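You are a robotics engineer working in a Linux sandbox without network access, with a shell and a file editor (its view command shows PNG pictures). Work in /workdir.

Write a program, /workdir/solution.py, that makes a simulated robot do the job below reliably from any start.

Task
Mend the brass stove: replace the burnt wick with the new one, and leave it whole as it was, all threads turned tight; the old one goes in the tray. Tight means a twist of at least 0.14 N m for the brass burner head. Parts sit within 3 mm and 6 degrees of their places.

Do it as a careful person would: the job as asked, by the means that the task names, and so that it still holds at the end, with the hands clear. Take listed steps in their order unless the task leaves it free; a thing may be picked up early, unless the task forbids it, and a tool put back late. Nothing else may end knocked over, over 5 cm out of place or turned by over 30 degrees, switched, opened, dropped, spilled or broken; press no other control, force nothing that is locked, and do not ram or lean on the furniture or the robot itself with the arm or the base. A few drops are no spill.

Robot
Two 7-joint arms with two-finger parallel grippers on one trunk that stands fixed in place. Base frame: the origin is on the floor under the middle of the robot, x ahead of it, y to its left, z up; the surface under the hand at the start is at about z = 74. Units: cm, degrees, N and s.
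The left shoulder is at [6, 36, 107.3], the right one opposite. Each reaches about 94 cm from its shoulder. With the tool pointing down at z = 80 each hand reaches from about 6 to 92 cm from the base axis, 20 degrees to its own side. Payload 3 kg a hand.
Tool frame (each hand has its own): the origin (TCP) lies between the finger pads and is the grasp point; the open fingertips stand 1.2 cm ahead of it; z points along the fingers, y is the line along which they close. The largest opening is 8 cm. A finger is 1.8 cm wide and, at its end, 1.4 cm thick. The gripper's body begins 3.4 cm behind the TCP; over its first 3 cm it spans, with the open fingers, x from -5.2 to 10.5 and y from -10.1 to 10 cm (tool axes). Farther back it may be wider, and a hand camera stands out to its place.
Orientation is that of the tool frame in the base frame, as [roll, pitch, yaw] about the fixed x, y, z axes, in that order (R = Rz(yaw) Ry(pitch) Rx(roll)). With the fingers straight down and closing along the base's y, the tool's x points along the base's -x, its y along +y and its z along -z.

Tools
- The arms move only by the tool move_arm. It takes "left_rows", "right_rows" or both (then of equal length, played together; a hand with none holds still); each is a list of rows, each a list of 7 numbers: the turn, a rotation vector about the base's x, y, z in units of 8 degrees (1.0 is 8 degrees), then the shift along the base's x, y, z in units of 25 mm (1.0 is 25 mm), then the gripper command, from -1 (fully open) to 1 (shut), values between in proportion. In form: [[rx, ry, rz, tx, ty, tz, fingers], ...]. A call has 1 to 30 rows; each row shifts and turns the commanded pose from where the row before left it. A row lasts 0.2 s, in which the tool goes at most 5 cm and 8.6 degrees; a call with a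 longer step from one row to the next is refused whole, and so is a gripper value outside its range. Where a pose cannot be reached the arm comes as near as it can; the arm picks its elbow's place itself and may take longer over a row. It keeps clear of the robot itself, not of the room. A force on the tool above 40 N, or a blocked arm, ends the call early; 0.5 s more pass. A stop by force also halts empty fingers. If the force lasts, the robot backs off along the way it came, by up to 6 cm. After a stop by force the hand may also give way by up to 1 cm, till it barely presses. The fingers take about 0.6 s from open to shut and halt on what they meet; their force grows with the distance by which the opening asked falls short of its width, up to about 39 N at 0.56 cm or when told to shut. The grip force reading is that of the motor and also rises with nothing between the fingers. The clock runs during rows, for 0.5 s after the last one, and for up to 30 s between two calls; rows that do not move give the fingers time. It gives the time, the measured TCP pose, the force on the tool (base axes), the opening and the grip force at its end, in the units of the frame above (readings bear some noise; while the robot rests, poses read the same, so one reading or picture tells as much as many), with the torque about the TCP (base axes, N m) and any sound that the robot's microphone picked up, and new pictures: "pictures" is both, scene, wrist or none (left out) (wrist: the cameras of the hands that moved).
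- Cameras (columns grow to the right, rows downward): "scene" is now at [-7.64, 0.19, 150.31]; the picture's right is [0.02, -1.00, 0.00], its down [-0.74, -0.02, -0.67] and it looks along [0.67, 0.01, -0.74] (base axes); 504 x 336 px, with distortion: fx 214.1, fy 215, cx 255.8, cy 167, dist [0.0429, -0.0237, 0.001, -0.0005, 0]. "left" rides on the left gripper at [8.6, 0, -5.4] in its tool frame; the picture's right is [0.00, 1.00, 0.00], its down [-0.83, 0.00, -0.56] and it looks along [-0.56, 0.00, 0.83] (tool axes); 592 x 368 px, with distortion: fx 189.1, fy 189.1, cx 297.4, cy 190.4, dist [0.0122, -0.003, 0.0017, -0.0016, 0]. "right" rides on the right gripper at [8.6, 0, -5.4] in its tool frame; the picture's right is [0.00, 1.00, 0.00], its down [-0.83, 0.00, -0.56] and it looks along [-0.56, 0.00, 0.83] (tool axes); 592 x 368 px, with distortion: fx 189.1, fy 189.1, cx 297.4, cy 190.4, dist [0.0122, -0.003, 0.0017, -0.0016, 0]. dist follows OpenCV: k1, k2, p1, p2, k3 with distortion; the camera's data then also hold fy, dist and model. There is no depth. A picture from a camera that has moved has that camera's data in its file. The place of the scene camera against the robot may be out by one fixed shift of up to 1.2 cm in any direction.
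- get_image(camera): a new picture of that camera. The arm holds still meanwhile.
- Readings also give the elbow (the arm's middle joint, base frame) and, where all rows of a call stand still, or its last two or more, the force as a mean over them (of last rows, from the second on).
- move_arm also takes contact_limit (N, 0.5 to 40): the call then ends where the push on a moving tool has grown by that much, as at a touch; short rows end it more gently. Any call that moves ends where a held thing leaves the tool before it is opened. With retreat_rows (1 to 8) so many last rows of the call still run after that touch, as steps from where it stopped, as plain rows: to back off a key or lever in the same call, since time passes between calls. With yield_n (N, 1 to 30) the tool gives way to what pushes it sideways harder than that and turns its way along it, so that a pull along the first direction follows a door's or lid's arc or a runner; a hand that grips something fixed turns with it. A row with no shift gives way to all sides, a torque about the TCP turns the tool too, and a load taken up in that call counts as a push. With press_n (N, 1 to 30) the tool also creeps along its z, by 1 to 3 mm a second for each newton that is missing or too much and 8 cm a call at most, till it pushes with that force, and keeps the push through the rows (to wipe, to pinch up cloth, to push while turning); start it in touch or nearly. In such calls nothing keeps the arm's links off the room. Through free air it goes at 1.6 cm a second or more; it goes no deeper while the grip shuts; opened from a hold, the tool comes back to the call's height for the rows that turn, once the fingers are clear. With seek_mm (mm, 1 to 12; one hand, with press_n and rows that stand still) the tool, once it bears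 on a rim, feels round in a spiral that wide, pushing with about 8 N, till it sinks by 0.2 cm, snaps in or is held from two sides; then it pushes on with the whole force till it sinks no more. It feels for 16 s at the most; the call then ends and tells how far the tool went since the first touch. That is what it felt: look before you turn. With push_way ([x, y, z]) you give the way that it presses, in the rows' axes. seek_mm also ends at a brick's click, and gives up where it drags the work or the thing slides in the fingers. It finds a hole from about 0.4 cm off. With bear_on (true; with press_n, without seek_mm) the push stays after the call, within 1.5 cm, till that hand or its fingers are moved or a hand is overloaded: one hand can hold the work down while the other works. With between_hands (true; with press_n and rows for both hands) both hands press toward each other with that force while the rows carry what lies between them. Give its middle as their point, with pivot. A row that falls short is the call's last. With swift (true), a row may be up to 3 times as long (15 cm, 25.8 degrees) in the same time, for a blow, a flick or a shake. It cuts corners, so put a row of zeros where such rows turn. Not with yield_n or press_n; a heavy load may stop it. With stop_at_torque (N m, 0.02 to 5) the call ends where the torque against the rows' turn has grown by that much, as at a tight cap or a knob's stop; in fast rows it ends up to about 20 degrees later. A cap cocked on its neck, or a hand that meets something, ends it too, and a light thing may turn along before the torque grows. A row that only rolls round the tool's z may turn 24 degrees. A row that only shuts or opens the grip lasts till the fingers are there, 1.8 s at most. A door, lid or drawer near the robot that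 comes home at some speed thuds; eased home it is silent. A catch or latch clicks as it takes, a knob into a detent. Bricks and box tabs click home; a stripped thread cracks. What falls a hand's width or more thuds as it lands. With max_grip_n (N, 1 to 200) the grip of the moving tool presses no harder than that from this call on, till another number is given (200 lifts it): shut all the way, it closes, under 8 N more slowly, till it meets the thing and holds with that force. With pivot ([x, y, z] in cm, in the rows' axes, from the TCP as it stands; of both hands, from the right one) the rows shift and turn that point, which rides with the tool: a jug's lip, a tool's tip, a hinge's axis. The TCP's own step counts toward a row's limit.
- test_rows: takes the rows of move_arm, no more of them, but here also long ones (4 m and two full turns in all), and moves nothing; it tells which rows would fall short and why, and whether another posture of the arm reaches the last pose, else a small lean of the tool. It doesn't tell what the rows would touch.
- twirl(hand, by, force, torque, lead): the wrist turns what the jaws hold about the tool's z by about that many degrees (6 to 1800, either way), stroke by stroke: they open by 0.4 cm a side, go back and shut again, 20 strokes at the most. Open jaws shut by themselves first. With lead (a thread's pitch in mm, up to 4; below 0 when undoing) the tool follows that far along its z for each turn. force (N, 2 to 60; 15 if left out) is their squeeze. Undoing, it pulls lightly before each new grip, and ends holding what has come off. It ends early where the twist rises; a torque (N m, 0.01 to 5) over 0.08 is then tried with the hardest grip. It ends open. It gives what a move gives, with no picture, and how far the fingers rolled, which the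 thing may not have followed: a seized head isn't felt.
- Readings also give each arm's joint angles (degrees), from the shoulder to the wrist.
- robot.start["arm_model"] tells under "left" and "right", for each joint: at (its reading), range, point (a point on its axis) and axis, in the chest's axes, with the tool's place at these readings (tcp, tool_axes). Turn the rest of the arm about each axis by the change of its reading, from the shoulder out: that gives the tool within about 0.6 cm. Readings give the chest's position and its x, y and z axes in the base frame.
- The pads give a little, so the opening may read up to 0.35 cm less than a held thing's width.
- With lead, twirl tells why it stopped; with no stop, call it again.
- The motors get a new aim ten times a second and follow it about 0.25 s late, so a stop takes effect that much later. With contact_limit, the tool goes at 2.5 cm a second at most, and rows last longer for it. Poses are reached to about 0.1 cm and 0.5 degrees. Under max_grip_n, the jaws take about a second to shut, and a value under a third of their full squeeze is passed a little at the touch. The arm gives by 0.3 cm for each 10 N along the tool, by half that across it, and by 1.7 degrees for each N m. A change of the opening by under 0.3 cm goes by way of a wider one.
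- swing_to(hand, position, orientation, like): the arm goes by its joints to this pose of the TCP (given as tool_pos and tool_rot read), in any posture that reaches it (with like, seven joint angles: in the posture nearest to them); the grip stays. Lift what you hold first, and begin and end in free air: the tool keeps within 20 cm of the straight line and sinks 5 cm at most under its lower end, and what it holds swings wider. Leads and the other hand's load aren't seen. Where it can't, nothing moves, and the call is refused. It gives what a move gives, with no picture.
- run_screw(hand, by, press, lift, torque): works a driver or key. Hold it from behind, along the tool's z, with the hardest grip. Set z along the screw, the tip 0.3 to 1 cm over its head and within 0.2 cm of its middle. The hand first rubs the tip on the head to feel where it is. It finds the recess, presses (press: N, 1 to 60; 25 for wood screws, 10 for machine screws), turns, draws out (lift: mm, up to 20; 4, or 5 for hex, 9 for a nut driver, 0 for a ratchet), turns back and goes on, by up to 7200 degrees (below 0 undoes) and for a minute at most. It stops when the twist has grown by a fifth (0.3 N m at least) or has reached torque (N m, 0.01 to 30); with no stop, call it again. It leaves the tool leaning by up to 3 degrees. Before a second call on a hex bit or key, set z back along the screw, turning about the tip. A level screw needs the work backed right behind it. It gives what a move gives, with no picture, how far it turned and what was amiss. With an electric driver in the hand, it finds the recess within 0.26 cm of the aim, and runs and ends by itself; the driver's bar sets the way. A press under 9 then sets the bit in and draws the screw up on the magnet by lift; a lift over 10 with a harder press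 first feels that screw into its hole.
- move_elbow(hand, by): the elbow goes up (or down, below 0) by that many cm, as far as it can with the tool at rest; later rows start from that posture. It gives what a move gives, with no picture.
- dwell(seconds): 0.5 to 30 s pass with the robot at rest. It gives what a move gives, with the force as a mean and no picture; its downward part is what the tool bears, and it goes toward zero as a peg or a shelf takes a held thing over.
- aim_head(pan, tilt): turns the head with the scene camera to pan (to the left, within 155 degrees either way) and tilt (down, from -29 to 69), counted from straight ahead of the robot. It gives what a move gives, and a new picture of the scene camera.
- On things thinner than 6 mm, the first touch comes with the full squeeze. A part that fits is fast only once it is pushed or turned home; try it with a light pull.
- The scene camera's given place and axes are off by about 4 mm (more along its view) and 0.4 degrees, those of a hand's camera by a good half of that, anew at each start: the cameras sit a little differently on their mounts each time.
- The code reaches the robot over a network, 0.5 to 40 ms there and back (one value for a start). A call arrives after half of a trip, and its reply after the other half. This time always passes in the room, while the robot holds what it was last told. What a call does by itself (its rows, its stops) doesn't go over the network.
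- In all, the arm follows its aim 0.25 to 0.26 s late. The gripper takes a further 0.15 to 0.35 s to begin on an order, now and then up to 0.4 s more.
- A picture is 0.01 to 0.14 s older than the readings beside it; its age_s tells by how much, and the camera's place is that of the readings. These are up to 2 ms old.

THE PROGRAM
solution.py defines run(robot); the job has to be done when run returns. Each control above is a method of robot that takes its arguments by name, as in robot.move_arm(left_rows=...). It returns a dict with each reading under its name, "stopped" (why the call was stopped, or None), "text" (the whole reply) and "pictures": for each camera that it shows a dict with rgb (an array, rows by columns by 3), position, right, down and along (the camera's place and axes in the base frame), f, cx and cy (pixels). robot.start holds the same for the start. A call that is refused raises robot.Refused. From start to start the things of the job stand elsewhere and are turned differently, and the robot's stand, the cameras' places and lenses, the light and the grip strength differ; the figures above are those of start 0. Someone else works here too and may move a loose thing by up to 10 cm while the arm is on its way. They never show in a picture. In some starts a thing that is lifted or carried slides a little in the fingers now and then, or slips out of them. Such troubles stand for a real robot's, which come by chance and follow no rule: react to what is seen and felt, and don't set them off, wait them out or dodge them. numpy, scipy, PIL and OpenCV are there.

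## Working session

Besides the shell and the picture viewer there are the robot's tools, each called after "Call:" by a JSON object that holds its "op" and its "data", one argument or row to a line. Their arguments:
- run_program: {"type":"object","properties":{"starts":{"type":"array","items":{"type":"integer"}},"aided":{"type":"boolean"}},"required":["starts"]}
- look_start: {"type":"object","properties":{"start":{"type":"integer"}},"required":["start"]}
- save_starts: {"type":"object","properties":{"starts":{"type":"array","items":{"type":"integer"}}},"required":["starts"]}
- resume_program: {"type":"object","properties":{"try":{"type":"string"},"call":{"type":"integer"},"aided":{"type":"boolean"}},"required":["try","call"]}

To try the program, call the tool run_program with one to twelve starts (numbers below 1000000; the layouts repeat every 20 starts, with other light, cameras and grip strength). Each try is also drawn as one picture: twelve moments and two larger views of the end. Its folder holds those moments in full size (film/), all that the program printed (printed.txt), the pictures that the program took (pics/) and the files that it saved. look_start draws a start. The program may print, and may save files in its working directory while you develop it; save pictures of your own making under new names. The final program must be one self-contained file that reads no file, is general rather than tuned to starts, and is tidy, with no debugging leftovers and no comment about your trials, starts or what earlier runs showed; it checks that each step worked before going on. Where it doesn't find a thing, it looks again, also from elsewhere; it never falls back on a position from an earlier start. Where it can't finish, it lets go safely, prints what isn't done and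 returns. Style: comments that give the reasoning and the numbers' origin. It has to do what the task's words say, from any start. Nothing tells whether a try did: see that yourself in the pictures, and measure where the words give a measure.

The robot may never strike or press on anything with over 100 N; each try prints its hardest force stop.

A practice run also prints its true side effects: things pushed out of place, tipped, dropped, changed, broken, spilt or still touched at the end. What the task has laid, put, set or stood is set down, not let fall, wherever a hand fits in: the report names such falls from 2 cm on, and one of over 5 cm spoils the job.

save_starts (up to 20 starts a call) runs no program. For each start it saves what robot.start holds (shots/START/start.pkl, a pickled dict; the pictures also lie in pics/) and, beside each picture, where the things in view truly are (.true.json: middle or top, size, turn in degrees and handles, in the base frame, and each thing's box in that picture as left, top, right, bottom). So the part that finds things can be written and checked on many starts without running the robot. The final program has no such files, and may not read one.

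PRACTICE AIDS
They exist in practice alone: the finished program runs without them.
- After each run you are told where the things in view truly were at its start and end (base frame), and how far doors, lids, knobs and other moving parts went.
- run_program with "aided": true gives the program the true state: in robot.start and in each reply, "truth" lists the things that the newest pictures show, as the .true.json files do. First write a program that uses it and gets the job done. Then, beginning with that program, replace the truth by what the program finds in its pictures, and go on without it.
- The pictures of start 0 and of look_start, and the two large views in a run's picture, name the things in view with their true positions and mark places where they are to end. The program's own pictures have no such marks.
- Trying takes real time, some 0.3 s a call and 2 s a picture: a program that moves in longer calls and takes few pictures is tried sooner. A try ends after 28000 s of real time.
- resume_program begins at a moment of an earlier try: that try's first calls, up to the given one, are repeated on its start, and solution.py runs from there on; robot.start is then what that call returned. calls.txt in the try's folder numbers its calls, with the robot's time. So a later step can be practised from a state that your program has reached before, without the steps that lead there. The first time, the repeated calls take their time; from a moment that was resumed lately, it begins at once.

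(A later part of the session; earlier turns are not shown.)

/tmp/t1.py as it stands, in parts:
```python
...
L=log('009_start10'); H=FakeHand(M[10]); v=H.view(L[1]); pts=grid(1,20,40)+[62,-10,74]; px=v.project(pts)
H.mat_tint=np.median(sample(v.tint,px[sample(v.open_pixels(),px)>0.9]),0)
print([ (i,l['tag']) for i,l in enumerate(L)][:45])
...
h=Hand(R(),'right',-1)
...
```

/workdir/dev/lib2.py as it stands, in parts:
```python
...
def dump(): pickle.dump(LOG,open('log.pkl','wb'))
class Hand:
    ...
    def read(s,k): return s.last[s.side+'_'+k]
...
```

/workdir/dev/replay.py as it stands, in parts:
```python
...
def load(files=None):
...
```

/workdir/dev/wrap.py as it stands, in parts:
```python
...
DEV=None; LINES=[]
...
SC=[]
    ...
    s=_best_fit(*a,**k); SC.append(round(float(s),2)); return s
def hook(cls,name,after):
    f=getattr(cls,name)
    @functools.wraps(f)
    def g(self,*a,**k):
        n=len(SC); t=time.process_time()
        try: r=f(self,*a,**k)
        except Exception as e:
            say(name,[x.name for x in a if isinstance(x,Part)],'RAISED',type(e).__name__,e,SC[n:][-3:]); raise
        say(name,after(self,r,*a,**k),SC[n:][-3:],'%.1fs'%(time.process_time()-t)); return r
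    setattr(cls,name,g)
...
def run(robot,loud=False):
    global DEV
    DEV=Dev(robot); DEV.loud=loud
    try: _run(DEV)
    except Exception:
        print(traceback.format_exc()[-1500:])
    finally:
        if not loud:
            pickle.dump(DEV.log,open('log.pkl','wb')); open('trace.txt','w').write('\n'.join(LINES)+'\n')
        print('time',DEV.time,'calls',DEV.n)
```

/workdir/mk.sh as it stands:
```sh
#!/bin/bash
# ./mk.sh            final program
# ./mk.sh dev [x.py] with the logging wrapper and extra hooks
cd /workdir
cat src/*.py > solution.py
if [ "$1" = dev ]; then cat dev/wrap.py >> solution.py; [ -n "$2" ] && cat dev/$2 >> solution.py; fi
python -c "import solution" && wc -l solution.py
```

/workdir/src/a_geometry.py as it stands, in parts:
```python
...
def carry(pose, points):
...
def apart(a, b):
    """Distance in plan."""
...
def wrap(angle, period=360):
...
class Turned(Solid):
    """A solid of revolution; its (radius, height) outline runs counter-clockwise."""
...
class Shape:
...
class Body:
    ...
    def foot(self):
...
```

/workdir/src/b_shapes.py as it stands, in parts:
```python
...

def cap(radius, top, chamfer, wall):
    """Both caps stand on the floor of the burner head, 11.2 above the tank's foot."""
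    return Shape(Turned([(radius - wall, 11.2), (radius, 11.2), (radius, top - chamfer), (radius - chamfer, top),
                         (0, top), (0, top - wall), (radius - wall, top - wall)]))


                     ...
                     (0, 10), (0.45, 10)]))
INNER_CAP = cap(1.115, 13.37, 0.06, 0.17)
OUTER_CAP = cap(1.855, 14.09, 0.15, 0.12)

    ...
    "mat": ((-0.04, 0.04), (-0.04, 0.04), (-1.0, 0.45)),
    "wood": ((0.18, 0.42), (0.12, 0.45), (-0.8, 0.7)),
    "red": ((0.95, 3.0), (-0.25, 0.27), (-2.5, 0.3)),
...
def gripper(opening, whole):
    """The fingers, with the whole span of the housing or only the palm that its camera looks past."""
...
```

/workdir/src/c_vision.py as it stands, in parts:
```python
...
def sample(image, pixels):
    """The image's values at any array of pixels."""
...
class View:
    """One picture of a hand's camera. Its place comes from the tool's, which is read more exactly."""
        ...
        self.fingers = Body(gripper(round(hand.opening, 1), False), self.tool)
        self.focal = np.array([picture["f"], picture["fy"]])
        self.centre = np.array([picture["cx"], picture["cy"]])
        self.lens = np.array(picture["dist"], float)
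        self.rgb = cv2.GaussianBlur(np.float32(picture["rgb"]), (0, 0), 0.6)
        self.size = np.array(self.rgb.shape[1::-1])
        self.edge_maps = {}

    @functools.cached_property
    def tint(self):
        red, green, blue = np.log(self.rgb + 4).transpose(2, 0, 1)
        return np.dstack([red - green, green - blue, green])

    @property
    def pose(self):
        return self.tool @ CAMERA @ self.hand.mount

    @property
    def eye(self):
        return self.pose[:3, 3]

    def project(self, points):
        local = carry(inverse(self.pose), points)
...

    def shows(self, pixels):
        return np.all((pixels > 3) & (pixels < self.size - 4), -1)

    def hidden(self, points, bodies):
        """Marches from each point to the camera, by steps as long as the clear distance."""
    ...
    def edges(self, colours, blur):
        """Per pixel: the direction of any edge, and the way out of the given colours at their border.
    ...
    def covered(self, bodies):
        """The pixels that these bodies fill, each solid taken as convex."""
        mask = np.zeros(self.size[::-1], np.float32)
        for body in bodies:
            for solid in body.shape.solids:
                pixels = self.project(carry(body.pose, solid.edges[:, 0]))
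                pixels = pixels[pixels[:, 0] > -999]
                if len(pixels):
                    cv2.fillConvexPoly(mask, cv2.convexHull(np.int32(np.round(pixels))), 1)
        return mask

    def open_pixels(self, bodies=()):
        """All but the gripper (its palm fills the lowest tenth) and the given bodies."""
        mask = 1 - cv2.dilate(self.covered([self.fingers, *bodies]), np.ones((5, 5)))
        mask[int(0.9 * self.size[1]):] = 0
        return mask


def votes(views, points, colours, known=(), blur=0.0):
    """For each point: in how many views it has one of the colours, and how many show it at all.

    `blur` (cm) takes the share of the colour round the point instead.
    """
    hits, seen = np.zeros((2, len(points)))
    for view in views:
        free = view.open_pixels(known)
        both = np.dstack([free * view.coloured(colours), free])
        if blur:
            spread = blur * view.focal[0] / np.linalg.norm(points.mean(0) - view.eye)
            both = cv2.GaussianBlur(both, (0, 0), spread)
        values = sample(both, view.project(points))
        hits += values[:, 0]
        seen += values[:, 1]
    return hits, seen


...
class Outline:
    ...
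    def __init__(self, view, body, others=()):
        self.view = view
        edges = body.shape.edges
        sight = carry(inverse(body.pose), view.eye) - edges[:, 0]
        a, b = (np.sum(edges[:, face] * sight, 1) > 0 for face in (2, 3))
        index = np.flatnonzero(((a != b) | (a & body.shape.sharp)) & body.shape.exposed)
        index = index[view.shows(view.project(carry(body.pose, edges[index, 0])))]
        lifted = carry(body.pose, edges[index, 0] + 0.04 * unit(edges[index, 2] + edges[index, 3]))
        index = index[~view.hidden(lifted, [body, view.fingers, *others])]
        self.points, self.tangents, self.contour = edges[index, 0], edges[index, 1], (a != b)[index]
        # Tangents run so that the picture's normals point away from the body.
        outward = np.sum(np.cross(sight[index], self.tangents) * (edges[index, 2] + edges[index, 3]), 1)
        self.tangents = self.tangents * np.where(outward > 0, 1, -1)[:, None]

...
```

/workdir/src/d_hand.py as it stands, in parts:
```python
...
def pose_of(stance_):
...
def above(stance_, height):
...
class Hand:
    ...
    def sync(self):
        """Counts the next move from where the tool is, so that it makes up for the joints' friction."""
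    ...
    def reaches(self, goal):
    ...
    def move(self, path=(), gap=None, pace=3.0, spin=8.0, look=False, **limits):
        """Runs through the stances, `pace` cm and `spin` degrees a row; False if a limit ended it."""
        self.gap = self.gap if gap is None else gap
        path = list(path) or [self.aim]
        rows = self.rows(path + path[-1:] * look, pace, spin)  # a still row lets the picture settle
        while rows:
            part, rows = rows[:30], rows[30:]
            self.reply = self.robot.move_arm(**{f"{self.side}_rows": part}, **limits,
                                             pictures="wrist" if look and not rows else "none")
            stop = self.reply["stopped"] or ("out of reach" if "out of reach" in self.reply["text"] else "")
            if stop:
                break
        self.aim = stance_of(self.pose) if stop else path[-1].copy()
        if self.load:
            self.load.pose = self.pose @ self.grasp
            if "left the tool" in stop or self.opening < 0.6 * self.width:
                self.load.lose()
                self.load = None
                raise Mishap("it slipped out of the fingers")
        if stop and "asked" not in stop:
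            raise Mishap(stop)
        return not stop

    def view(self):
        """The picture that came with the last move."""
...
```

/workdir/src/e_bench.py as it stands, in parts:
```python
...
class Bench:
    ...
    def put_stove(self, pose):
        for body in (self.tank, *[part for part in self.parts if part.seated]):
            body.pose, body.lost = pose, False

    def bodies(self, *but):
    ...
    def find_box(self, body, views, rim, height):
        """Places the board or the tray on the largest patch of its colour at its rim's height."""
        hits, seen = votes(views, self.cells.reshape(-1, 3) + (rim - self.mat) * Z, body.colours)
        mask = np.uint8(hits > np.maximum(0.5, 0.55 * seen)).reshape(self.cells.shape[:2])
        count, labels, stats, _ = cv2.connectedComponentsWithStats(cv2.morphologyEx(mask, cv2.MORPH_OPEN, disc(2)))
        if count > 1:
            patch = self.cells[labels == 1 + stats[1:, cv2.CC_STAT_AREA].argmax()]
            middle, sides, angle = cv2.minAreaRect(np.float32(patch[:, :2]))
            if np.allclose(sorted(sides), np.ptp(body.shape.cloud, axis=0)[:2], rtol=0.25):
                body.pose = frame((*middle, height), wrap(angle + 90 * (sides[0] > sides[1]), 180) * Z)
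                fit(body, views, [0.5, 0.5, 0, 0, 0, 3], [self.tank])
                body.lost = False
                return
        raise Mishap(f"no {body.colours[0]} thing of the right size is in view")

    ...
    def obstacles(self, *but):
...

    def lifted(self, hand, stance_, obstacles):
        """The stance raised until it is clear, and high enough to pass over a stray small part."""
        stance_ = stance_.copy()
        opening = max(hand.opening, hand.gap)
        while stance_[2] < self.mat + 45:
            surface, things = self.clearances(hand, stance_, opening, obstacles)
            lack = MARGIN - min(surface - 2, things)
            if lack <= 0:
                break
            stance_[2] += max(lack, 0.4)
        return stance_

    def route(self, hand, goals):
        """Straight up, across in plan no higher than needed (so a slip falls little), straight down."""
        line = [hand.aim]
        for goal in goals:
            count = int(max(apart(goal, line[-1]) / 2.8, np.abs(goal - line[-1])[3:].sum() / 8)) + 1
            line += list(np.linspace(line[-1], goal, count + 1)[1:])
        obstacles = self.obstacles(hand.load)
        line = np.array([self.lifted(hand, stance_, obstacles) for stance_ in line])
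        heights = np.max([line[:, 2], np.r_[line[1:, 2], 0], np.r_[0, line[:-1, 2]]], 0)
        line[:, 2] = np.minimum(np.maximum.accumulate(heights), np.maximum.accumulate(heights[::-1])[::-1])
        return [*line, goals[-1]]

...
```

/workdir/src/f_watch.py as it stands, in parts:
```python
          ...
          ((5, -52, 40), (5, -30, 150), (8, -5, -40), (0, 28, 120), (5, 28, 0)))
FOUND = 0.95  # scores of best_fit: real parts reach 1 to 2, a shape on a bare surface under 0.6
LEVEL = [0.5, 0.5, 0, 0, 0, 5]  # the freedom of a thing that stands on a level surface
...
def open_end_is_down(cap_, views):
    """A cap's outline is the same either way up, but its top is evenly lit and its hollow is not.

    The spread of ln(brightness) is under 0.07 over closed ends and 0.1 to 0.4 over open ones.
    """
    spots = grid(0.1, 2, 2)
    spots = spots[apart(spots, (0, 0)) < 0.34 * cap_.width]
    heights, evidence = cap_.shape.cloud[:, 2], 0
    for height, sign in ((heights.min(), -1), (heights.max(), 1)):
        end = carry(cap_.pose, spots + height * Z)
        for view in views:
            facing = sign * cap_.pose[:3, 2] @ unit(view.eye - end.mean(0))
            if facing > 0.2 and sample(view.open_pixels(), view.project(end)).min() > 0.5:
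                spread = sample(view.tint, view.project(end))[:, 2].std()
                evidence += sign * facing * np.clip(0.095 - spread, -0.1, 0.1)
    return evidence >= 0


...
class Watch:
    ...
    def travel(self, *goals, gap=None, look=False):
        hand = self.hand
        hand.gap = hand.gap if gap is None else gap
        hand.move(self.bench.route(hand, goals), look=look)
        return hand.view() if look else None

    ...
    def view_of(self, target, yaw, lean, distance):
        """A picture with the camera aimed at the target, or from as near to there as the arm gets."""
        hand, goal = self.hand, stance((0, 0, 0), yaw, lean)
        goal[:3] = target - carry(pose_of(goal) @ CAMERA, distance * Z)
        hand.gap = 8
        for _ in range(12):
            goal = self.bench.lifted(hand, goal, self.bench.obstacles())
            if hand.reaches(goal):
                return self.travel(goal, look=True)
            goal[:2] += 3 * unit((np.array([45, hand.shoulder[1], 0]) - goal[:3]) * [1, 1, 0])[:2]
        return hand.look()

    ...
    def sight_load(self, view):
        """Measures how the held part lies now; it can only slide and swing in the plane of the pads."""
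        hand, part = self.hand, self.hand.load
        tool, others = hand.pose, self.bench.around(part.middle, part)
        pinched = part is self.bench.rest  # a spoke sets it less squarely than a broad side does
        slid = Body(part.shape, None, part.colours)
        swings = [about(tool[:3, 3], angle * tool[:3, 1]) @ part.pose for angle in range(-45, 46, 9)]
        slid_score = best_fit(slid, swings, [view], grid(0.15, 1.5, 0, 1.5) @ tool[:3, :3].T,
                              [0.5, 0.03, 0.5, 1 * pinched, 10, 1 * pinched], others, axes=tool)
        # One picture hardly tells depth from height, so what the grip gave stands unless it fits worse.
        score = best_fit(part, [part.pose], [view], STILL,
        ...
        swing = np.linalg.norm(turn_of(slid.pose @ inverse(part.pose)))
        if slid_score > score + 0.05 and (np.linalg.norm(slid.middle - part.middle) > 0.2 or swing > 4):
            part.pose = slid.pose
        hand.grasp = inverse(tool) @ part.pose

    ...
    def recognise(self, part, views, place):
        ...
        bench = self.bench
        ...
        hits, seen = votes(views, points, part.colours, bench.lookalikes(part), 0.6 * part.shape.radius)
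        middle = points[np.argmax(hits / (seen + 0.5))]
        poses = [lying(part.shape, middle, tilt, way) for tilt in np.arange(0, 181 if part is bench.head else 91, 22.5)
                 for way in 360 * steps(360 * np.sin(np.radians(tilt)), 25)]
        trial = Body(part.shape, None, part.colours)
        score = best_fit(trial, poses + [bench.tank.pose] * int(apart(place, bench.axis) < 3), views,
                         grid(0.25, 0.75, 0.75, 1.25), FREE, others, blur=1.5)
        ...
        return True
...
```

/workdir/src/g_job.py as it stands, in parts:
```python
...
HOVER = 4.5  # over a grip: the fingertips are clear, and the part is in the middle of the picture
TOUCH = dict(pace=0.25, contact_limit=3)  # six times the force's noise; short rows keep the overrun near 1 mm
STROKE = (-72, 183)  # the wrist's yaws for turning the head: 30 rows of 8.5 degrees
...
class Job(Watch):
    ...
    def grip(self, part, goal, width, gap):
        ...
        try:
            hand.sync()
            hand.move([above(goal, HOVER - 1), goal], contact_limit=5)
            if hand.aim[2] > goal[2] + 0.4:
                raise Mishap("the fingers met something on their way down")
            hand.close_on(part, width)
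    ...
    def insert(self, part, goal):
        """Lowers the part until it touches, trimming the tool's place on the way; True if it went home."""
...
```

View /workdir/view/out.png

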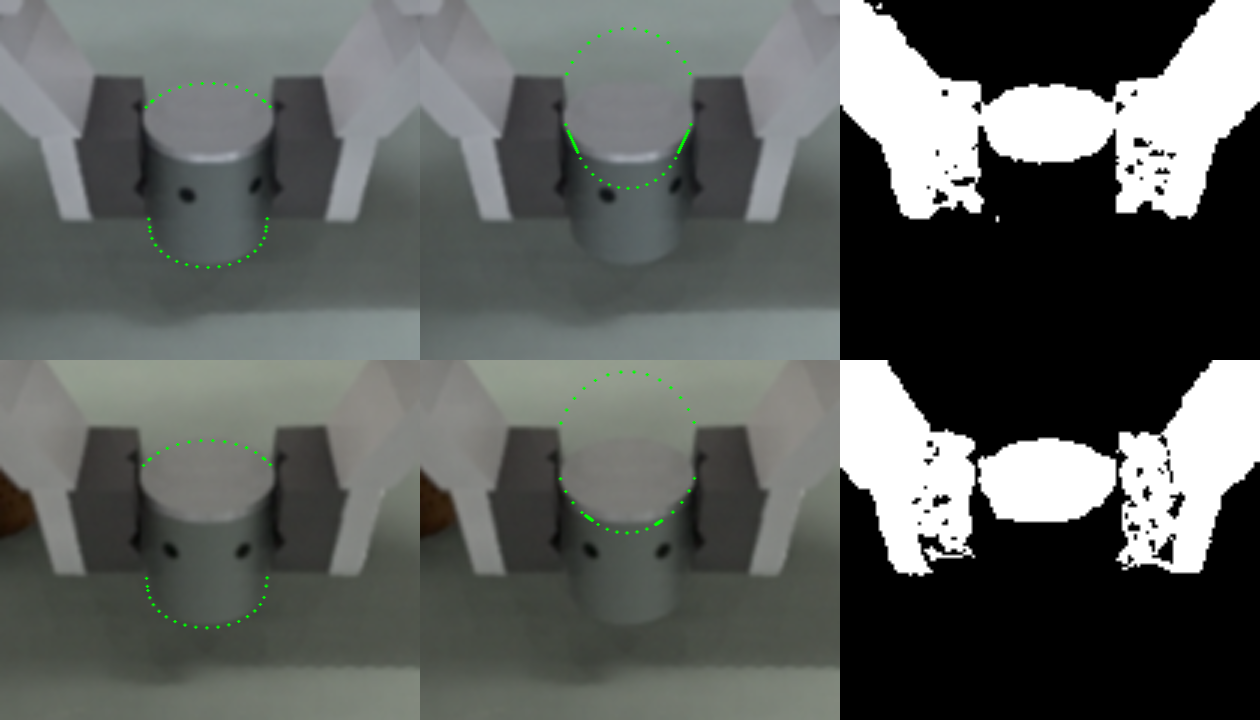

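```bash
cd /workdir && cat > dev/sub.py <<'EOF'
def sub(path, old, new, count=1):
    path='/workdir/'+path; s=open(path).read(); assert old in s, (path, old); open(path,'w').write(s.replace(old,new,count))
EOF
python - <<'EOF'
import sys; sys.path.insert(0,'dev')
from sub import sub
sub('src/b_shapes.py', '''def cap(radius, top, chamfer, wall):
    """Both caps stand on the floor of the burner head, 11.2 above the tank's foot."""
    return Shape(Turned([(radius - wall, 11.2), (radius, 11.2), (radius, top - chamfer), (radius - chamfer, top),
                         (0, top), (0, top - wall), (radius - wall, top - wall)]))
''', '''def cap(shoulder, wall):
    """Both caps stand on the floor of the burner head, 11.2 above the tank's foot."""
    radius, top = np.max(shoulder, 0)
    return Shape(Turned([(radius - wall, 11.2), (radius, 11.2), *shoulder,
                         (0, top), (0, top - wall), (radius - wall, top - wall)]))
''')
sub('src/b_shapes.py', "cap(1.115, 13.37, 0.06, 0.17)", "cap([(1.11, 13.35)], 0.17)")
sub('src/b_shapes.py', "cap(1.855, 14.09, 0.15, 0.12)", "cap([(1.855, 13.94), (1.705, 14.09)], 0.12)")
sub('src/b_shapes.py', '"wood": ((0.18, 0.42), (0.12, 0.45), (-0.8, 0.7))', '"wood": ((0.18, 0.42), (0.1, 0.45), (-0.8, 0.8))')
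sub('src/c_vision.py', "        index = index[view.shows(view.project(carry(body.pose, edges[index, 0])))]\n",
 "        index = index[sample(view.open, view.project(carry(body.pose, edges[index, 0]))) > 0.9]\n")
sub('src/c_vision.py', '''    def shows(self, pixels):
        return np.all((pixels > 3) & (pixels < self.size - 4), -1)

''', '')
sub('src/c_vision.py', '''    def open_pixels(self, bodies=()):
        """All but the gripper (its palm fills the lowest tenth) and the given bodies."""
        mask = 1 - cv2.dilate(self.covered([self.fingers, *bodies]), np.ones((5, 5)))
        mask[int(0.9 * self.size[1]):] = 0
        return mask
''', '''    @functools.cached_property
    def open(self):
        """The pixels clear of the picture's border and of the gripper, whose palm fills the lowest tenth."""
        mask = np.zeros(self.size[::-1], np.float32)
        mask[4:int(0.9 * self.size[1]), 4:-4] = 1
        return mask * (1 - self.covered([self.fingers]))
''')
sub('src/c_vision.py', '''"""The pixels that these bodies fill, each solid taken as convex."""''', '''"""The pixels that these bodies fill, each solid taken as convex, and two more all round."""''')
sub('src/c_vision.py', '''cv2.convexHull(np.int32(np.round(pixels))), 1)
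        return mask''', '''cv2.convexHull(np.int32(np.round(pixels))), 1)
        return cv2.dilate(mask, np.ones((5, 5)))''')
sub('src/c_vision.py', "free = view.open_pixels(known)", "free = view.open * (1 - view.covered(known))")
sub('src/c_vision.py', "[body, view.fingers, *others]", "[body, *others]")
sub('src/d_hand.py', "view.open_pixels()", "view.open")
sub('src/f_watch.py', "view.open_pixels()", "view.open")
# board: the stove hides its middle
sub('src/e_bench.py', '''        hits, seen = votes(views, self.cells.reshape(-1, 3) + (rim - self.mat) * Z, body.colours)
        mask = np.uint8(hits > np.maximum(0.5, 0.55 * seen)).reshape(self.cells.shape[:2])
''', '''        cells = self.cells.reshape(-1, 3) + (rim - self.mat) * Z
        hits, seen = votes(views, cells, body.colours, [self.tank])
        under_stove = (apart(cells, self.axis) < 9) & (body is self.board)
        mask = np.uint8((hits > np.maximum(0.5, 0.45 * seen)) | under_stove).reshape(self.cells.shape[:2])
''')
# a stop by force while feeling for a touch is that touch
sub('src/d_hand.py', '''        if stop and "asked" not in stop:''', '''        if stop and "asked" not in stop and not ("force" in stop and "contact_limit" in limits):''')
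sub('src/f_watch.py', '''        hand = self.hand
        hand.gap = hand.gap if gap is None else gap
        hand.move(self.bench.route(hand, goals), look=look)
''', '''        """Goes round all that is known; the fingers change their opening only once they are clear."""
        hand = self.hand
        path = self.bench.route(hand, goals, max(hand.opening, hand.gap, gap or 0))
        if gap not in (None, hand.gap) and path[0][2] > hand.aim[2] + 0.5:
            hand.move([path.pop(0)])
        hand.move(path, gap, look=look)
''')
sub('src/f_watch.py', '''        hand.gap = 8
        for _ in range(12):
            goal = self.bench.lifted(hand, goal, self.bench.obstacles())
            if hand.reaches(goal):
                return self.travel(goal, look=True)
''', '''        for _ in range(12):
            goal = self.bench.lifted(hand, goal, 8, self.bench.obstacles())
            if hand.reaches(goal):
                return self.travel(goal, gap=8, look=True)
''')
sub('src/e_bench.py', "def lifted(self, hand, stance_, obstacles):", "def lifted(self, hand, stance_, opening, obstacles):")
sub('src/e_bench.py', "        opening = max(hand.opening, hand.gap)\n", "")
sub('src/e_bench.py', "def route(self, hand, goals):", "def route(self, hand, goals, opening):")
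sub('src/e_bench.py', "self.lifted(hand, stance_, obstacles) for", "self.lifted(hand, stance_, opening, obstacles) for")
sub('src/g_job.py', "TOUCH = dict(pace=0.25, contact_limit=3)", "TOUCH = dict(pace=0.16, contact_limit=3)")
sub('src/g_job.py', '''        hand.sync()
        hand.move([above(goal, 2), above(goal, -0.6)], **TOUCH)
        if hand.aim[2] > goal[2] + 0.9:
''', '''        spare = Body(gripper(round(hand.opening, 1), True), pose_of(goal)).foot - spot[2]  # under the fingertips
        hand.sync()
        hand.move([above(goal, 1)], pace=0.4, contact_limit=3)
        hand.move([above(goal, -min(0.5, spare - 0.15))], **TOUCH)
        if hand.aim[2] > goal[2] + 0.9:
''')
sub('src/f_watch.py', "if slid_score > score + 0.05 and (", "if slid_score > score + 0.05 + 0.003 * swing and (")
# seated parts keep their play relative to the tank
sub('src/e_bench.py', '''        for body in (self.tank, *[part for part in self.parts if part.seated]):
            body.pose, body.lost = pose, False
''', '''        for body in (self.tank, *[part for part in self.parts if part.seated]):
            body.pose, body.lost = pose, False
''')
sub('dev/wrap.py', '''        n=len(SC); t=time.process_time()
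''', '''        n=len(SC); t=time.process_time()
        if name in ('sight','sight_load','sight_stove','recognise','recognise_rest','sight_tray'): CASES.append(snapshot(self,name,a,k))
''')
sub('dev/wrap.py', '''def hook(cls''', '''CASES=[]
_vinit=View.__init__
def vinit(s,p,h): _vinit(s,p,h); s.index=len(DEV.log)-1; s.side=h.side
View.__init__=vinit
def code(x):
    if isinstance(x,View): return ('view',x.index,x.side)
    if isinstance(x,Part): return ('part',x.name)
    if isinstance(x,list) and x and isinstance(x[0],View): return ('views',[code(v) for v in x])
    return ('raw',x)
def snapshot(j,name,a,k):
    b=j.bench
    return dict(name=name,n=DEV.n,args=[code(x) for x in a],kw=k,side=j.hand.side,mat=b.mat,tight=b.tight,truth=DEV.truth,
        bodies=[(x.pose,x.lost,getattr(x,'seated',None)) for x in (b.tank,b.board,b.tray,*b.parts)],
        hands={h.side:dict(mount=h.mount,mat_tint=h.mat_tint,grasp=h.grasp,load=h.load and h.load.name) for h in (j.left,j.right)})
def hook(cls''')
sub('dev/wrap.py', "pickle.dump(DEV.log,open('log.pkl','wb'));", "pickle.dump(DEV.log,open('log.pkl','wb')); pickle.dump(CASES,open('cases.pkl','wb'));")
EOF
sed -i 's/v.open_pixels()/v.open/' /tmp/s8.py /tmp/t1.py
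OMP_NUM_THREADS=1 python /tmp/s8.py "range(9,14)" a > /tmp/a.txt & OMP_NUM_THREADS=1 python /tmp/s8.py "range(14,19)" b > /tmp/b.txt; wait; cat /tmp/a.txt /tmp/b.txt | cut -c1-130 | sort -k2,2 -s
```

```text
Traceback (most recent call last):
  File "/tmp/s8.py", line 42, in <module>
    e=ends(part,V)
  File "/tmp/s8.py", line 12, in ends
    disc=grid(r/8,r,r); disc=disc[apart(disc,0)<0.68*r]
                                  ~~~~~^^^^^^^^
  File "/workdir/src/a_geometry.py", line 53, in apart
    return np.linalg.norm(np.asarray(a)[..., :2] - np.asarray(b)[..., :2], axis=-1)
                                                   ~~~~~~~~~~~~~^^^^^^^^^
IndexError: too many indices for array: array is 0-dimensional, but 1 were indexed
Traceback (most recent call last):
  File "/tmp/s8.py", line 42, in <module>
    e=ends(part,V)
  File "/tmp/s8.py", line 12, in ends
    disc=grid(r/8,r,r); disc=disc[apart(disc,0)<0.68*r]
                                  ~~~~~^^^^^^^^
  File "/workdir/src/a_geometry.py", line 53, in apart
    return np.linalg.norm(np.asarray(a)[..., :2] - np.asarray(b)[..., :2], axis=-1)
                                                   ~~~~~~~~~~~~~^^^^^^^^^
IndexError: too many indices for array: array is 0-dimensional, but 1 were indexed
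```

```bash
cd /workdir && sed -i 's/apart(disc,0)/apart(disc,(0,0))/' /tmp/s8.py
OMP_NUM_THREADS=1 python /tmp/s8.py "range(9,14)" a > /tmp/a.txt & OMP_NUM_THREADS=1 python /tmp/s8.py "range(14,19)" b > /tmp/b.txt; wait; cat /tmp/a.txt /tmp/b.txt | cut -d'[' -f1-3 | cut -c1-112 | sort -k2,2 -s
```

```text
10 burner sc 0.61 [-0.    0.25  0.  ] free 1.30 rest 1.29 [-0.05  0.06  0.  ] tilt 0/0 foot 75.20 20.2s 
11 burner sc 0.55 [ 0.    0.   -0.25] free 1.36 rest 1.32 [-0.   -0.02  0.1 ] tilt 46/46 foot 74.00 16.1s 
12 burner sc 0.64 [-0.5   0.    0.25] free 1.29 rest 1.28 [ 0.01 -0.08  0.06] tilt 143/143 foot 75.20 10.4s 
13 burner sc 0.30 [0.25 0.   0.5 ] free 1.37 rest 0.00 [0.07 0.02 0.11] tilt 0/0 foot 84.80 13.2s 
14 burner sc 0.62 [0. 0. 0.] free 1.38 rest 1.35 [0.03 0.03 0.  ] tilt 0/0 foot 75.20 31.6s 
15 burner sc 0.53 [ 0.    0.   -0.25] free 1.42 rest 1.34 [-0.04 -0.03  0.09] tilt 46/46 foot 75.20 20.1s 
16 burner sc 0.57 [0. 0. 0.] free 1.17 rest 1.17 [-0.01  0.05  0.  ] tilt 0/0 foot 75.20 17.2s 
9 burnt sc 0.60 [0.   0.25 0.  ] free 1.76 rest 1.77 [0.   0.06 0.  ] tilt 0/0 foot 75.20 13.2s 
10 burnt sc 0.50 [ 0.    0.25 -0.25] free 1.33 rest 1.32 [-0.01 -0.    0.  ] tilt 0/180 foot 75.20 6.0s 
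11 burnt sc 0.44 [ 0.    0.   -0.25] free 1.62 rest 1.29 [ 0.03 -0.04 -0.02] tilt 18/18 foot 80.29 4.6s 
12 burnt sc 0.39 [ 0.    0.   -0.25] free 1.32 rest 0.56 [ 0.06  0.01 -0.05] tilt 25/155 foot 79.37 3.6s 
13 burnt sc 0.28 [ 0.   -0.25 -1.5 ] free 0.98 rest 0.00 [-0.25 -0.36 -0.69] tilt 38/0 foot 80.37 6.0s 
14 burnt sc 0.39 [ 0.    0.25 -0.25] free 1.56 rest 0.00 [-0.02 -0.01 -0.03] tilt 51/50 foot 80.33 8.1s 
15 burnt sc 0.36 [0. 0. 0.] free 1.53 rest 0.44 [ 0.01 -0.01  0.04] tilt 26/155 foot 79.35 7.6s 
17 burnt sc 0.52 [ 0.    0.25 -0.25] free 1.72 rest 1.71 [0.05 0.04 0.  ] tilt 0/180 foot 75.20 4.2s 
18 burnt sc 0.57 [ 0.    0.25 -0.25] free 1.65 rest 1.65 [0.03 0.03 0.  ] tilt 0/180 foot 75.20 4.6s 
9 inner sc 0.46 [-0.5  -0.25  0.75] free 1.18 rest 1.19 [-0.02 -0.05  0.01] tilt 90/90 foot 74.00 11.0s 
10 inner sc 0.37 [0. 0. 1.] free 1.32 rest 1.31 [ 0.04  0.04 -0.02] tilt 0/0 foot 75.20 11.7s 
11 inner sc 0.35 [0.   0.   0.75] free 1.03 rest 1.03 [0.03 0.01 0.01] tilt 90/90 foot 74.00 8.0s 
12 inner sc 0.30 [0.   0.   0.75] free 1.23 rest 1.18 [ 0.    0.04 -0.02] tilt 0/180 foot 75.20 5.9s 
13 inner sc 0.34 [ 0.   -0.    0.75] free 1.11 rest 1.11 [0.02 0.08 0.01] tilt 90/90 foot 75.20 3.2s 
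14 inner sc 0.30 [0.   0.   0.75] free 1.23 rest 1.24 [-0.01 -0.   -0.02] tilt 0/180 foot 75.20 14.7s 
9 new wick sc 0.53 [ 0.    0.   -0.25] free 2.05 rest 2.04 [ 0.03 -0.05  0.  ] tilt 0/0 foot 74.00 12.9s 
10 new wick sc 0.45 [ 0.   -0.5  -0.25] free 1.64 rest 0.89 [0.   0.   0.02] tilt 1/0 foot 75.19 7.6s 
11 new wick sc 0.56 [ 0.    0.   -0.25] free 1.91 rest 1.93 [0.03 0.02 0.  ] tilt 0/0 foot 75.20 12.6s 
12 new wick sc 0.55 [0. 0. 0.] free 1.97 rest 1.99 [0.03 0.02 0.  ] tilt 0/0 foot 74.00 5.8s 
13 new wick sc 0.47 [ 0.   -0.25  0.25] free 1.83 rest 1.70 [ 0.03 -0.05  0.07] tilt 1/0 foot 74.03 8.6s 
14 new wick sc 0.52 [0. 0. 0.] free 2.11 rest 0.87 [0.03 0.03 0.06] tilt 44/43 foot 74.03 4.9s 
15 new wick sc 0.53 [-0.25  0.    0.  ] free 1.96 rest 1.96 [-0.08 -0.    0.  ] tilt 0/0 foot 75.20 5.3s 
16 new wick sc 0.50 [-0.5  -0.25  0.25] free 1.67 rest 0.88 [0.03 0.03 0.01] tilt 1/0 foot 75.17 3.9s 
17 new wick sc 0.54 [0. 0. 0.] free 1.96 rest 2.00 [-0.06  0.02  0.  ] tilt 0/0 foot 74.00 3.7s 
18 new wick sc 0.51 [0. 0. 0.] free 1.96 rest 1.96 [0.06 0.05 0.  ] tilt 0/0 foot 74.00 9.0s 
12 outer sc 0.51 [0.25 0.25 0.  ] free 1.56 rest 1.54 [0.06 0.   0.05] tilt 0/180 foot 75.20 8.2s 
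13 outer sc 0.38 [0.25 0.25 0.5 ] free 1.65 rest 1.64 [0.11 0.1  0.04] tilt 0/180 foot 74.00 6.7s 
14 outer sc 0.37 [0. 0. 1.] free 1.60 rest 1.64 [ 0.02 -0.    0.04] tilt 0/180 foot 74.00 12.1s 
15 outer sc 0.48 [0. 0. 0.] free 1.47 rest 1.69 [-0.04 -0.04 -0.04] tilt 90/90 foot 75.20 5.5s 
16 outer sc 0.54 [0.  0.5 0.5] free 1.72 rest 1.68 [0.03 0.03 0.05] tilt 0/180 foot 75.20 11.4s 
```

```bash
cd /workdir && python - <<'EOF'
import sys; sys.path.insert(0,'dev')
from sub import sub
sub('src/f_watch.py', "FOUND = 0.95  # scores of best_fit: real parts reach 1 to 2,", "FOUND = 0.8  # scores of best_fit: real parts reach 1 to 2,")
sub('src/f_watch.py', '''        middle = points[np.argmax(hits / (seen + 0.5))]
''', '''        shares, on_burner = hits / (seen + 0.5), apart(place, bench.axis) < 3
        if shares.max() < 0.15 and not on_burner:  # there the stove's own colours are in the way
            return False
        middle = points[shares.argmax()]
''')
sub('src/f_watch.py', "int(apart(place, bench.axis) < 3), views", "int(on_burner), views")
EOF
./mk.sh dev
```

```text
1644 solution.py
```

Call:
{"op": "run_program", "data": {
  "starts": [0,1,2,3,4,5],
  "aided": true
}}

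```text
start 0: the program ran to its end; ended at 661 s after 323 calls; force stops 0; side effects: none; picture: runs/013_start0/film.png
truly, at the start (base frame, cm): new wick middle [48.9, -31.3, 75.5], turned 170.0 degrees; drilled outer cap middle [60.5, -12.0, 87.9], turned -90.0 degrees; three legged pot rest middle [60.6, -12.0, 84.6], turned -90.0 degrees; brass burner head middle [60.5, -12.0, 86.2], turned -90.0 degrees; burnt wick middle [60.5, -12.0, 82.6], turned -90.0 degrees; scrap tray top [59.0, 16.2, 74.4], turned -61.0 degrees; tray middle [59.0, 16.2, 75.3], turned -61.0 degrees; red lead middle [78.4, 11.0, 74.3]; grey lead middle [78.4, 25.0, 74.2]
truly, at the end (base frame, cm): new wick middle [60.9, -11.3, 82.6], turned -120.0 degrees; drilled outer cap middle [60.9, -11.3, 87.9], turned -89.0 degrees; three legged pot rest middle [61.0, -11.3, 84.6], turned -89.0 degrees; brass burner head middle [60.9, -11.4, 86.2], turned -20.0 degrees; burnt wick middle [59.0, 15.9, 75.0], turned -57.0 degrees; scrap tray top [59.0, 16.2, 74.4], turned -61.0 degrees
The wick is replaced, the stove is whole and tight, and the old wick is in the tray.
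time 661.1 calls 323

start 1: the program ran to its end; ended at 755 s after 398 calls; force stops 0; side effects: none; picture: runs/013_start1/film.png
truly, at the start (base frame, cm): new wick middle [49.0, -32.3, 75.3], turned -60.0 degrees; drilled outer cap middle [55.5, -12.0, 87.9], turned -90.0 degrees; three legged pot rest middle [55.6, -12.0, 84.6], turned -90.0 degrees; brass burner head middle [55.5, -12.0, 86.2], turned -90.0 degrees; burnt wick middle [55.5, -12.0, 82.6], turned -90.0 degrees; scrap tray top [50.2, 16.7, 74.4], turned -110.0 degrees; red lead middle [73.4, 11.0, 74.3]; tray middle [50.2, 16.7, 75.3], turned -110.0 degrees; grey lead middle [73.4, 25.0, 74.2]; brass stove tank middle [54.7, -12.0, 80.1], turned -90.0 degrees; red plug middle [85.2, 8.0, 74.6], turned -90.0 degrees; red plug middle [85.2, 14.0, 74.6], turned -90.0 degrees; grey plug middle [85.1, 22.0, 74.5], turned -90.0 degrees; brass stove project board middle [54.5, -14.0, 75.0], turned -90.0 degrees; grey plug middle [85.1, 28.0, 74.5], turned -90.0 degrees
truly, at the end (base frame, cm): new wick middle [55.3, -11.3, 82.6], turned -158.0 degrees; drilled outer cap middle [55.3, -11.4, 87.9], turned -90.0 degrees; three legged pot rest middle [55.5, -11.4, 84.6], turned -88.0 degrees; brass burner head middle [55.4, -11.4, 86.2], turned -17.0 degrees; burnt wick middle [50.2, 16.6, 75.0], turned -106.0 degrees; scrap tray top [50.2, 16.7, 74.4], turned -110.0 degrees
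Trying to put on the inner cap: it does not go into its place
Trying to put on the inner cap: out of reach
The wick is replaced, the stove is whole and tight, and the old wick is in the tray.
time 755.4 calls 398

start 2: the program ran to its end; ended at 881 s after 492 calls; force stops 0; side effects: none; picture: runs/013_start2/film.png
truly, at the start (base frame, cm): new wick middle [62.3, -18.6, 75.8], turned -56.0 degrees; drilled outer cap middle [65.5, -2.0, 87.9], turned -90.0 degrees; three legged pot rest middle [65.6, -2.0, 84.6], turned -90.0 degrees; brass burner head middle [65.5, -2.0, 86.2], turned -90.0 degrees; burnt wick middle [65.5, -2.0, 82.6], turned -90.0 degrees; scrap tray top [64.7, 21.0, 74.4], turned -100.0 degrees; tray middle [64.7, 21.0, 75.3], turned -100.0 degrees; brass stove tank middle [64.7, -2.0, 80.1], turned -90.0 degrees; brass stove project board middle [64.5, -4.0, 75.0], turned -90.0 degrees; red lead middle [83.4, 21.0, 74.3]; grey lead middle [83.4, 35.0, 74.2]
truly, at the end (base frame, cm): new wick middle [65.9, -1.6, 82.6], turned -124.0 degrees; drilled outer cap middle [65.9, -1.6, 87.9], turned -90.0 degrees; three legged pot rest middle [66.0, -1.6, 84.6], turned -87.0 degrees; brass burner head middle [65.9, -1.6, 86.2], turned -15.0 degrees; burnt wick middle [64.5, 20.6, 75.0], turned -98.0 degrees; scrap tray top [64.7, 21.0, 74.4], turned -100.0 degrees
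Trying to take off the inner cap: something is in the way where it was to go
Trying to put on the new wick: it does not go into its place
Trying to park the new wick: it slipped out of the fingers
Trying to put on the new wick: it does not go into its place
The wick is replaced, the stove is whole and tight, and the old wick is in the tray.
time 881.2 calls 492

start 3: the program ran to its end; ended at 689 s after 361 calls; force stops 0; side effects: none; picture: runs/013_start3/film.png
truly, at the start (base frame, cm): new wick middle [66.4, -18.1, 75.8], turned -151.0 degrees; drilled outer cap middle [65.5, -7.0, 87.9], turned -90.0 degrees; three legged pot rest middle [65.6, -7.0, 84.6], turned -90.0 degrees; brass burner head middle [65.5, -7.0, 86.2], turned -90.0 degrees; burnt wick middle [65.5, -7.0, 82.6], turned -90.0 degrees; scrap tray top [64.1, 20.1, 74.4], turned -107.0 degrees; brass stove tank middle [64.7, -7.0, 80.1], turned -90.0 degrees; brass stove project board middle [64.5, -9.0, 75.0], turned -90.0 degrees; tray middle [64.1, 20.1, 75.3], turned -107.0 degrees
truly, at the end (base frame, cm): new wick middle [66.3, -6.8, 82.6], turned 136.0 degrees; drilled outer cap middle [66.3, -6.8, 87.9], turned -91.0 degrees; three legged pot rest middle [66.4, -6.7, 84.6], turned -85.0 degrees; brass burner head middle [66.3, -6.7, 86.2], turned -16.0 degrees; burnt wick middle [64.1, 20.0, 75.0], turned -101.0 degrees; scrap tray top [64.1, 20.1, 74.4], turned -107.0 degrees
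Trying to take off the inner cap: the inner cap is not where it was
The wick is replaced, the stove is whole and tight, and the old wick is in the tray.
time 689.2 calls 361

start 4: the program ran to its end; ended at 646 s after 311 calls; force stops 0; side effects: none; picture: runs/013_start4/film.png
truly, at the start (base frame, cm): new wick middle [47.0, -32.5, 75.2], turned 13.0 degrees; drilled outer cap middle [55.5, -12.0, 87.9], turned -90.0 degrees; three legged pot rest middle [55.6, -12.0, 84.6], turned -90.0 degrees; brass burner head middle [55.5, -12.0, 86.2], turned -90.0 degrees; burnt wick middle [55.5, -12.0, 82.6], turned -90.0 degrees; scrap tray top [51.3, 14.4, 74.4], turned -66.0 degrees; brass stove tank middle [54.7, -12.0, 80.1], turned -90.0 degrees; tray middle [51.3, 14.4, 75.3], turned -66.0 degrees; red lead middle [73.4, 11.0, 74.3]; grey lead middle [73.4, 25.0, 74.2]; brass stove leaflet middle [86.2, -40.7, 87.3], turned -99.0 degrees; brass stove project board middle [54.5, -14.0, 75.0], turned -90.0 degrees; red plug middle [85.2, 14.0, 74.6], turned -90.0 degrees; grey plug middle [85.1, 22.0, 74.5], turned -90.0 degrees; red plug middle [85.2, 8.0, 74.6], turned -90.0 degrees; yellow lead middle [73.3, 39.0, 74.3]
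truly, at the end (base frame, cm): new wick middle [56.2, -11.6, 82.6], turned 62.0 degrees; drilled outer cap middle [56.1, -11.6, 87.9], turned -91.0 degrees; three legged pot rest middle [56.1, -11.6, 84.6], turned -85.0 degrees; brass burner head middle [56.1, -11.6, 86.2], turned -13.0 degrees; burnt wick middle [51.3, 14.1, 75.0], turned -63.0 degrees; scrap tray top [51.3, 14.4, 74.4], turned -66.0 degrees
The wick is replaced, the stove is whole and tight, and the old wick is in the tray.
time 646.4 calls 311

start 5: the program ran to its end; ended at 293 s after 149 calls; force stops 0; side effects: none; picture: runs/013_start5/film.png
truly, at the start (base frame, cm): new wick middle [68.2, -42.3, 74.6], turned -85.0 degrees; drilled outer cap middle [70.5, -17.0, 87.9], turned -90.0 degrees; three legged pot rest middle [70.6, -17.0, 84.6], turned -90.0 degrees; brass burner head middle [70.5, -17.0, 86.2], turned -90.0 degrees; burnt wick middle [70.5, -17.0, 82.6], turned -90.0 degrees; scrap tray top [63.3, 10.4, 74.4], turned -73.0 degrees; brass stove tank middle [69.7, -17.0, 80.1], turned -90.0 degrees; brass stove project board middle [69.5, -19.0, 75.0], turned -90.0 degrees
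truly, at the end (base frame, cm): new wick middle [68.2, -42.3, 74.6], turned -85.0 degrees; drilled outer cap middle [70.5, -17.0, 87.9], turned -90.0 degrees; three legged pot rest middle [70.6, -17.0, 84.6], turned -90.0 degrees; brass burner head middle [70.5, -17.0, 86.2], turned -90.0 degrees; burnt wick middle [70.5, -17.0, 82.6], turned -90.0 degrees; scrap tray top [63.3, 10.4, 74.4], turned -73.0 degrees
Trying to survey: no wood thing of the right size is in view
Trying to survey: no wood thing of the right size is in view
Trying to survey: no wood thing of the right size is in view
Trying to survey: no wood thing of the right size is in view
Trying to survey: no wood thing of the right size is in view
Trying to survey: no wood thing of the right size is in view
Trying to survey: no wood thing of the right size is in view
Trying to survey: no wood thing of the right size is in view
Stopped, as 8 tries to survey failed. Not done: nothing was begun.
time 293.2 calls 149
```

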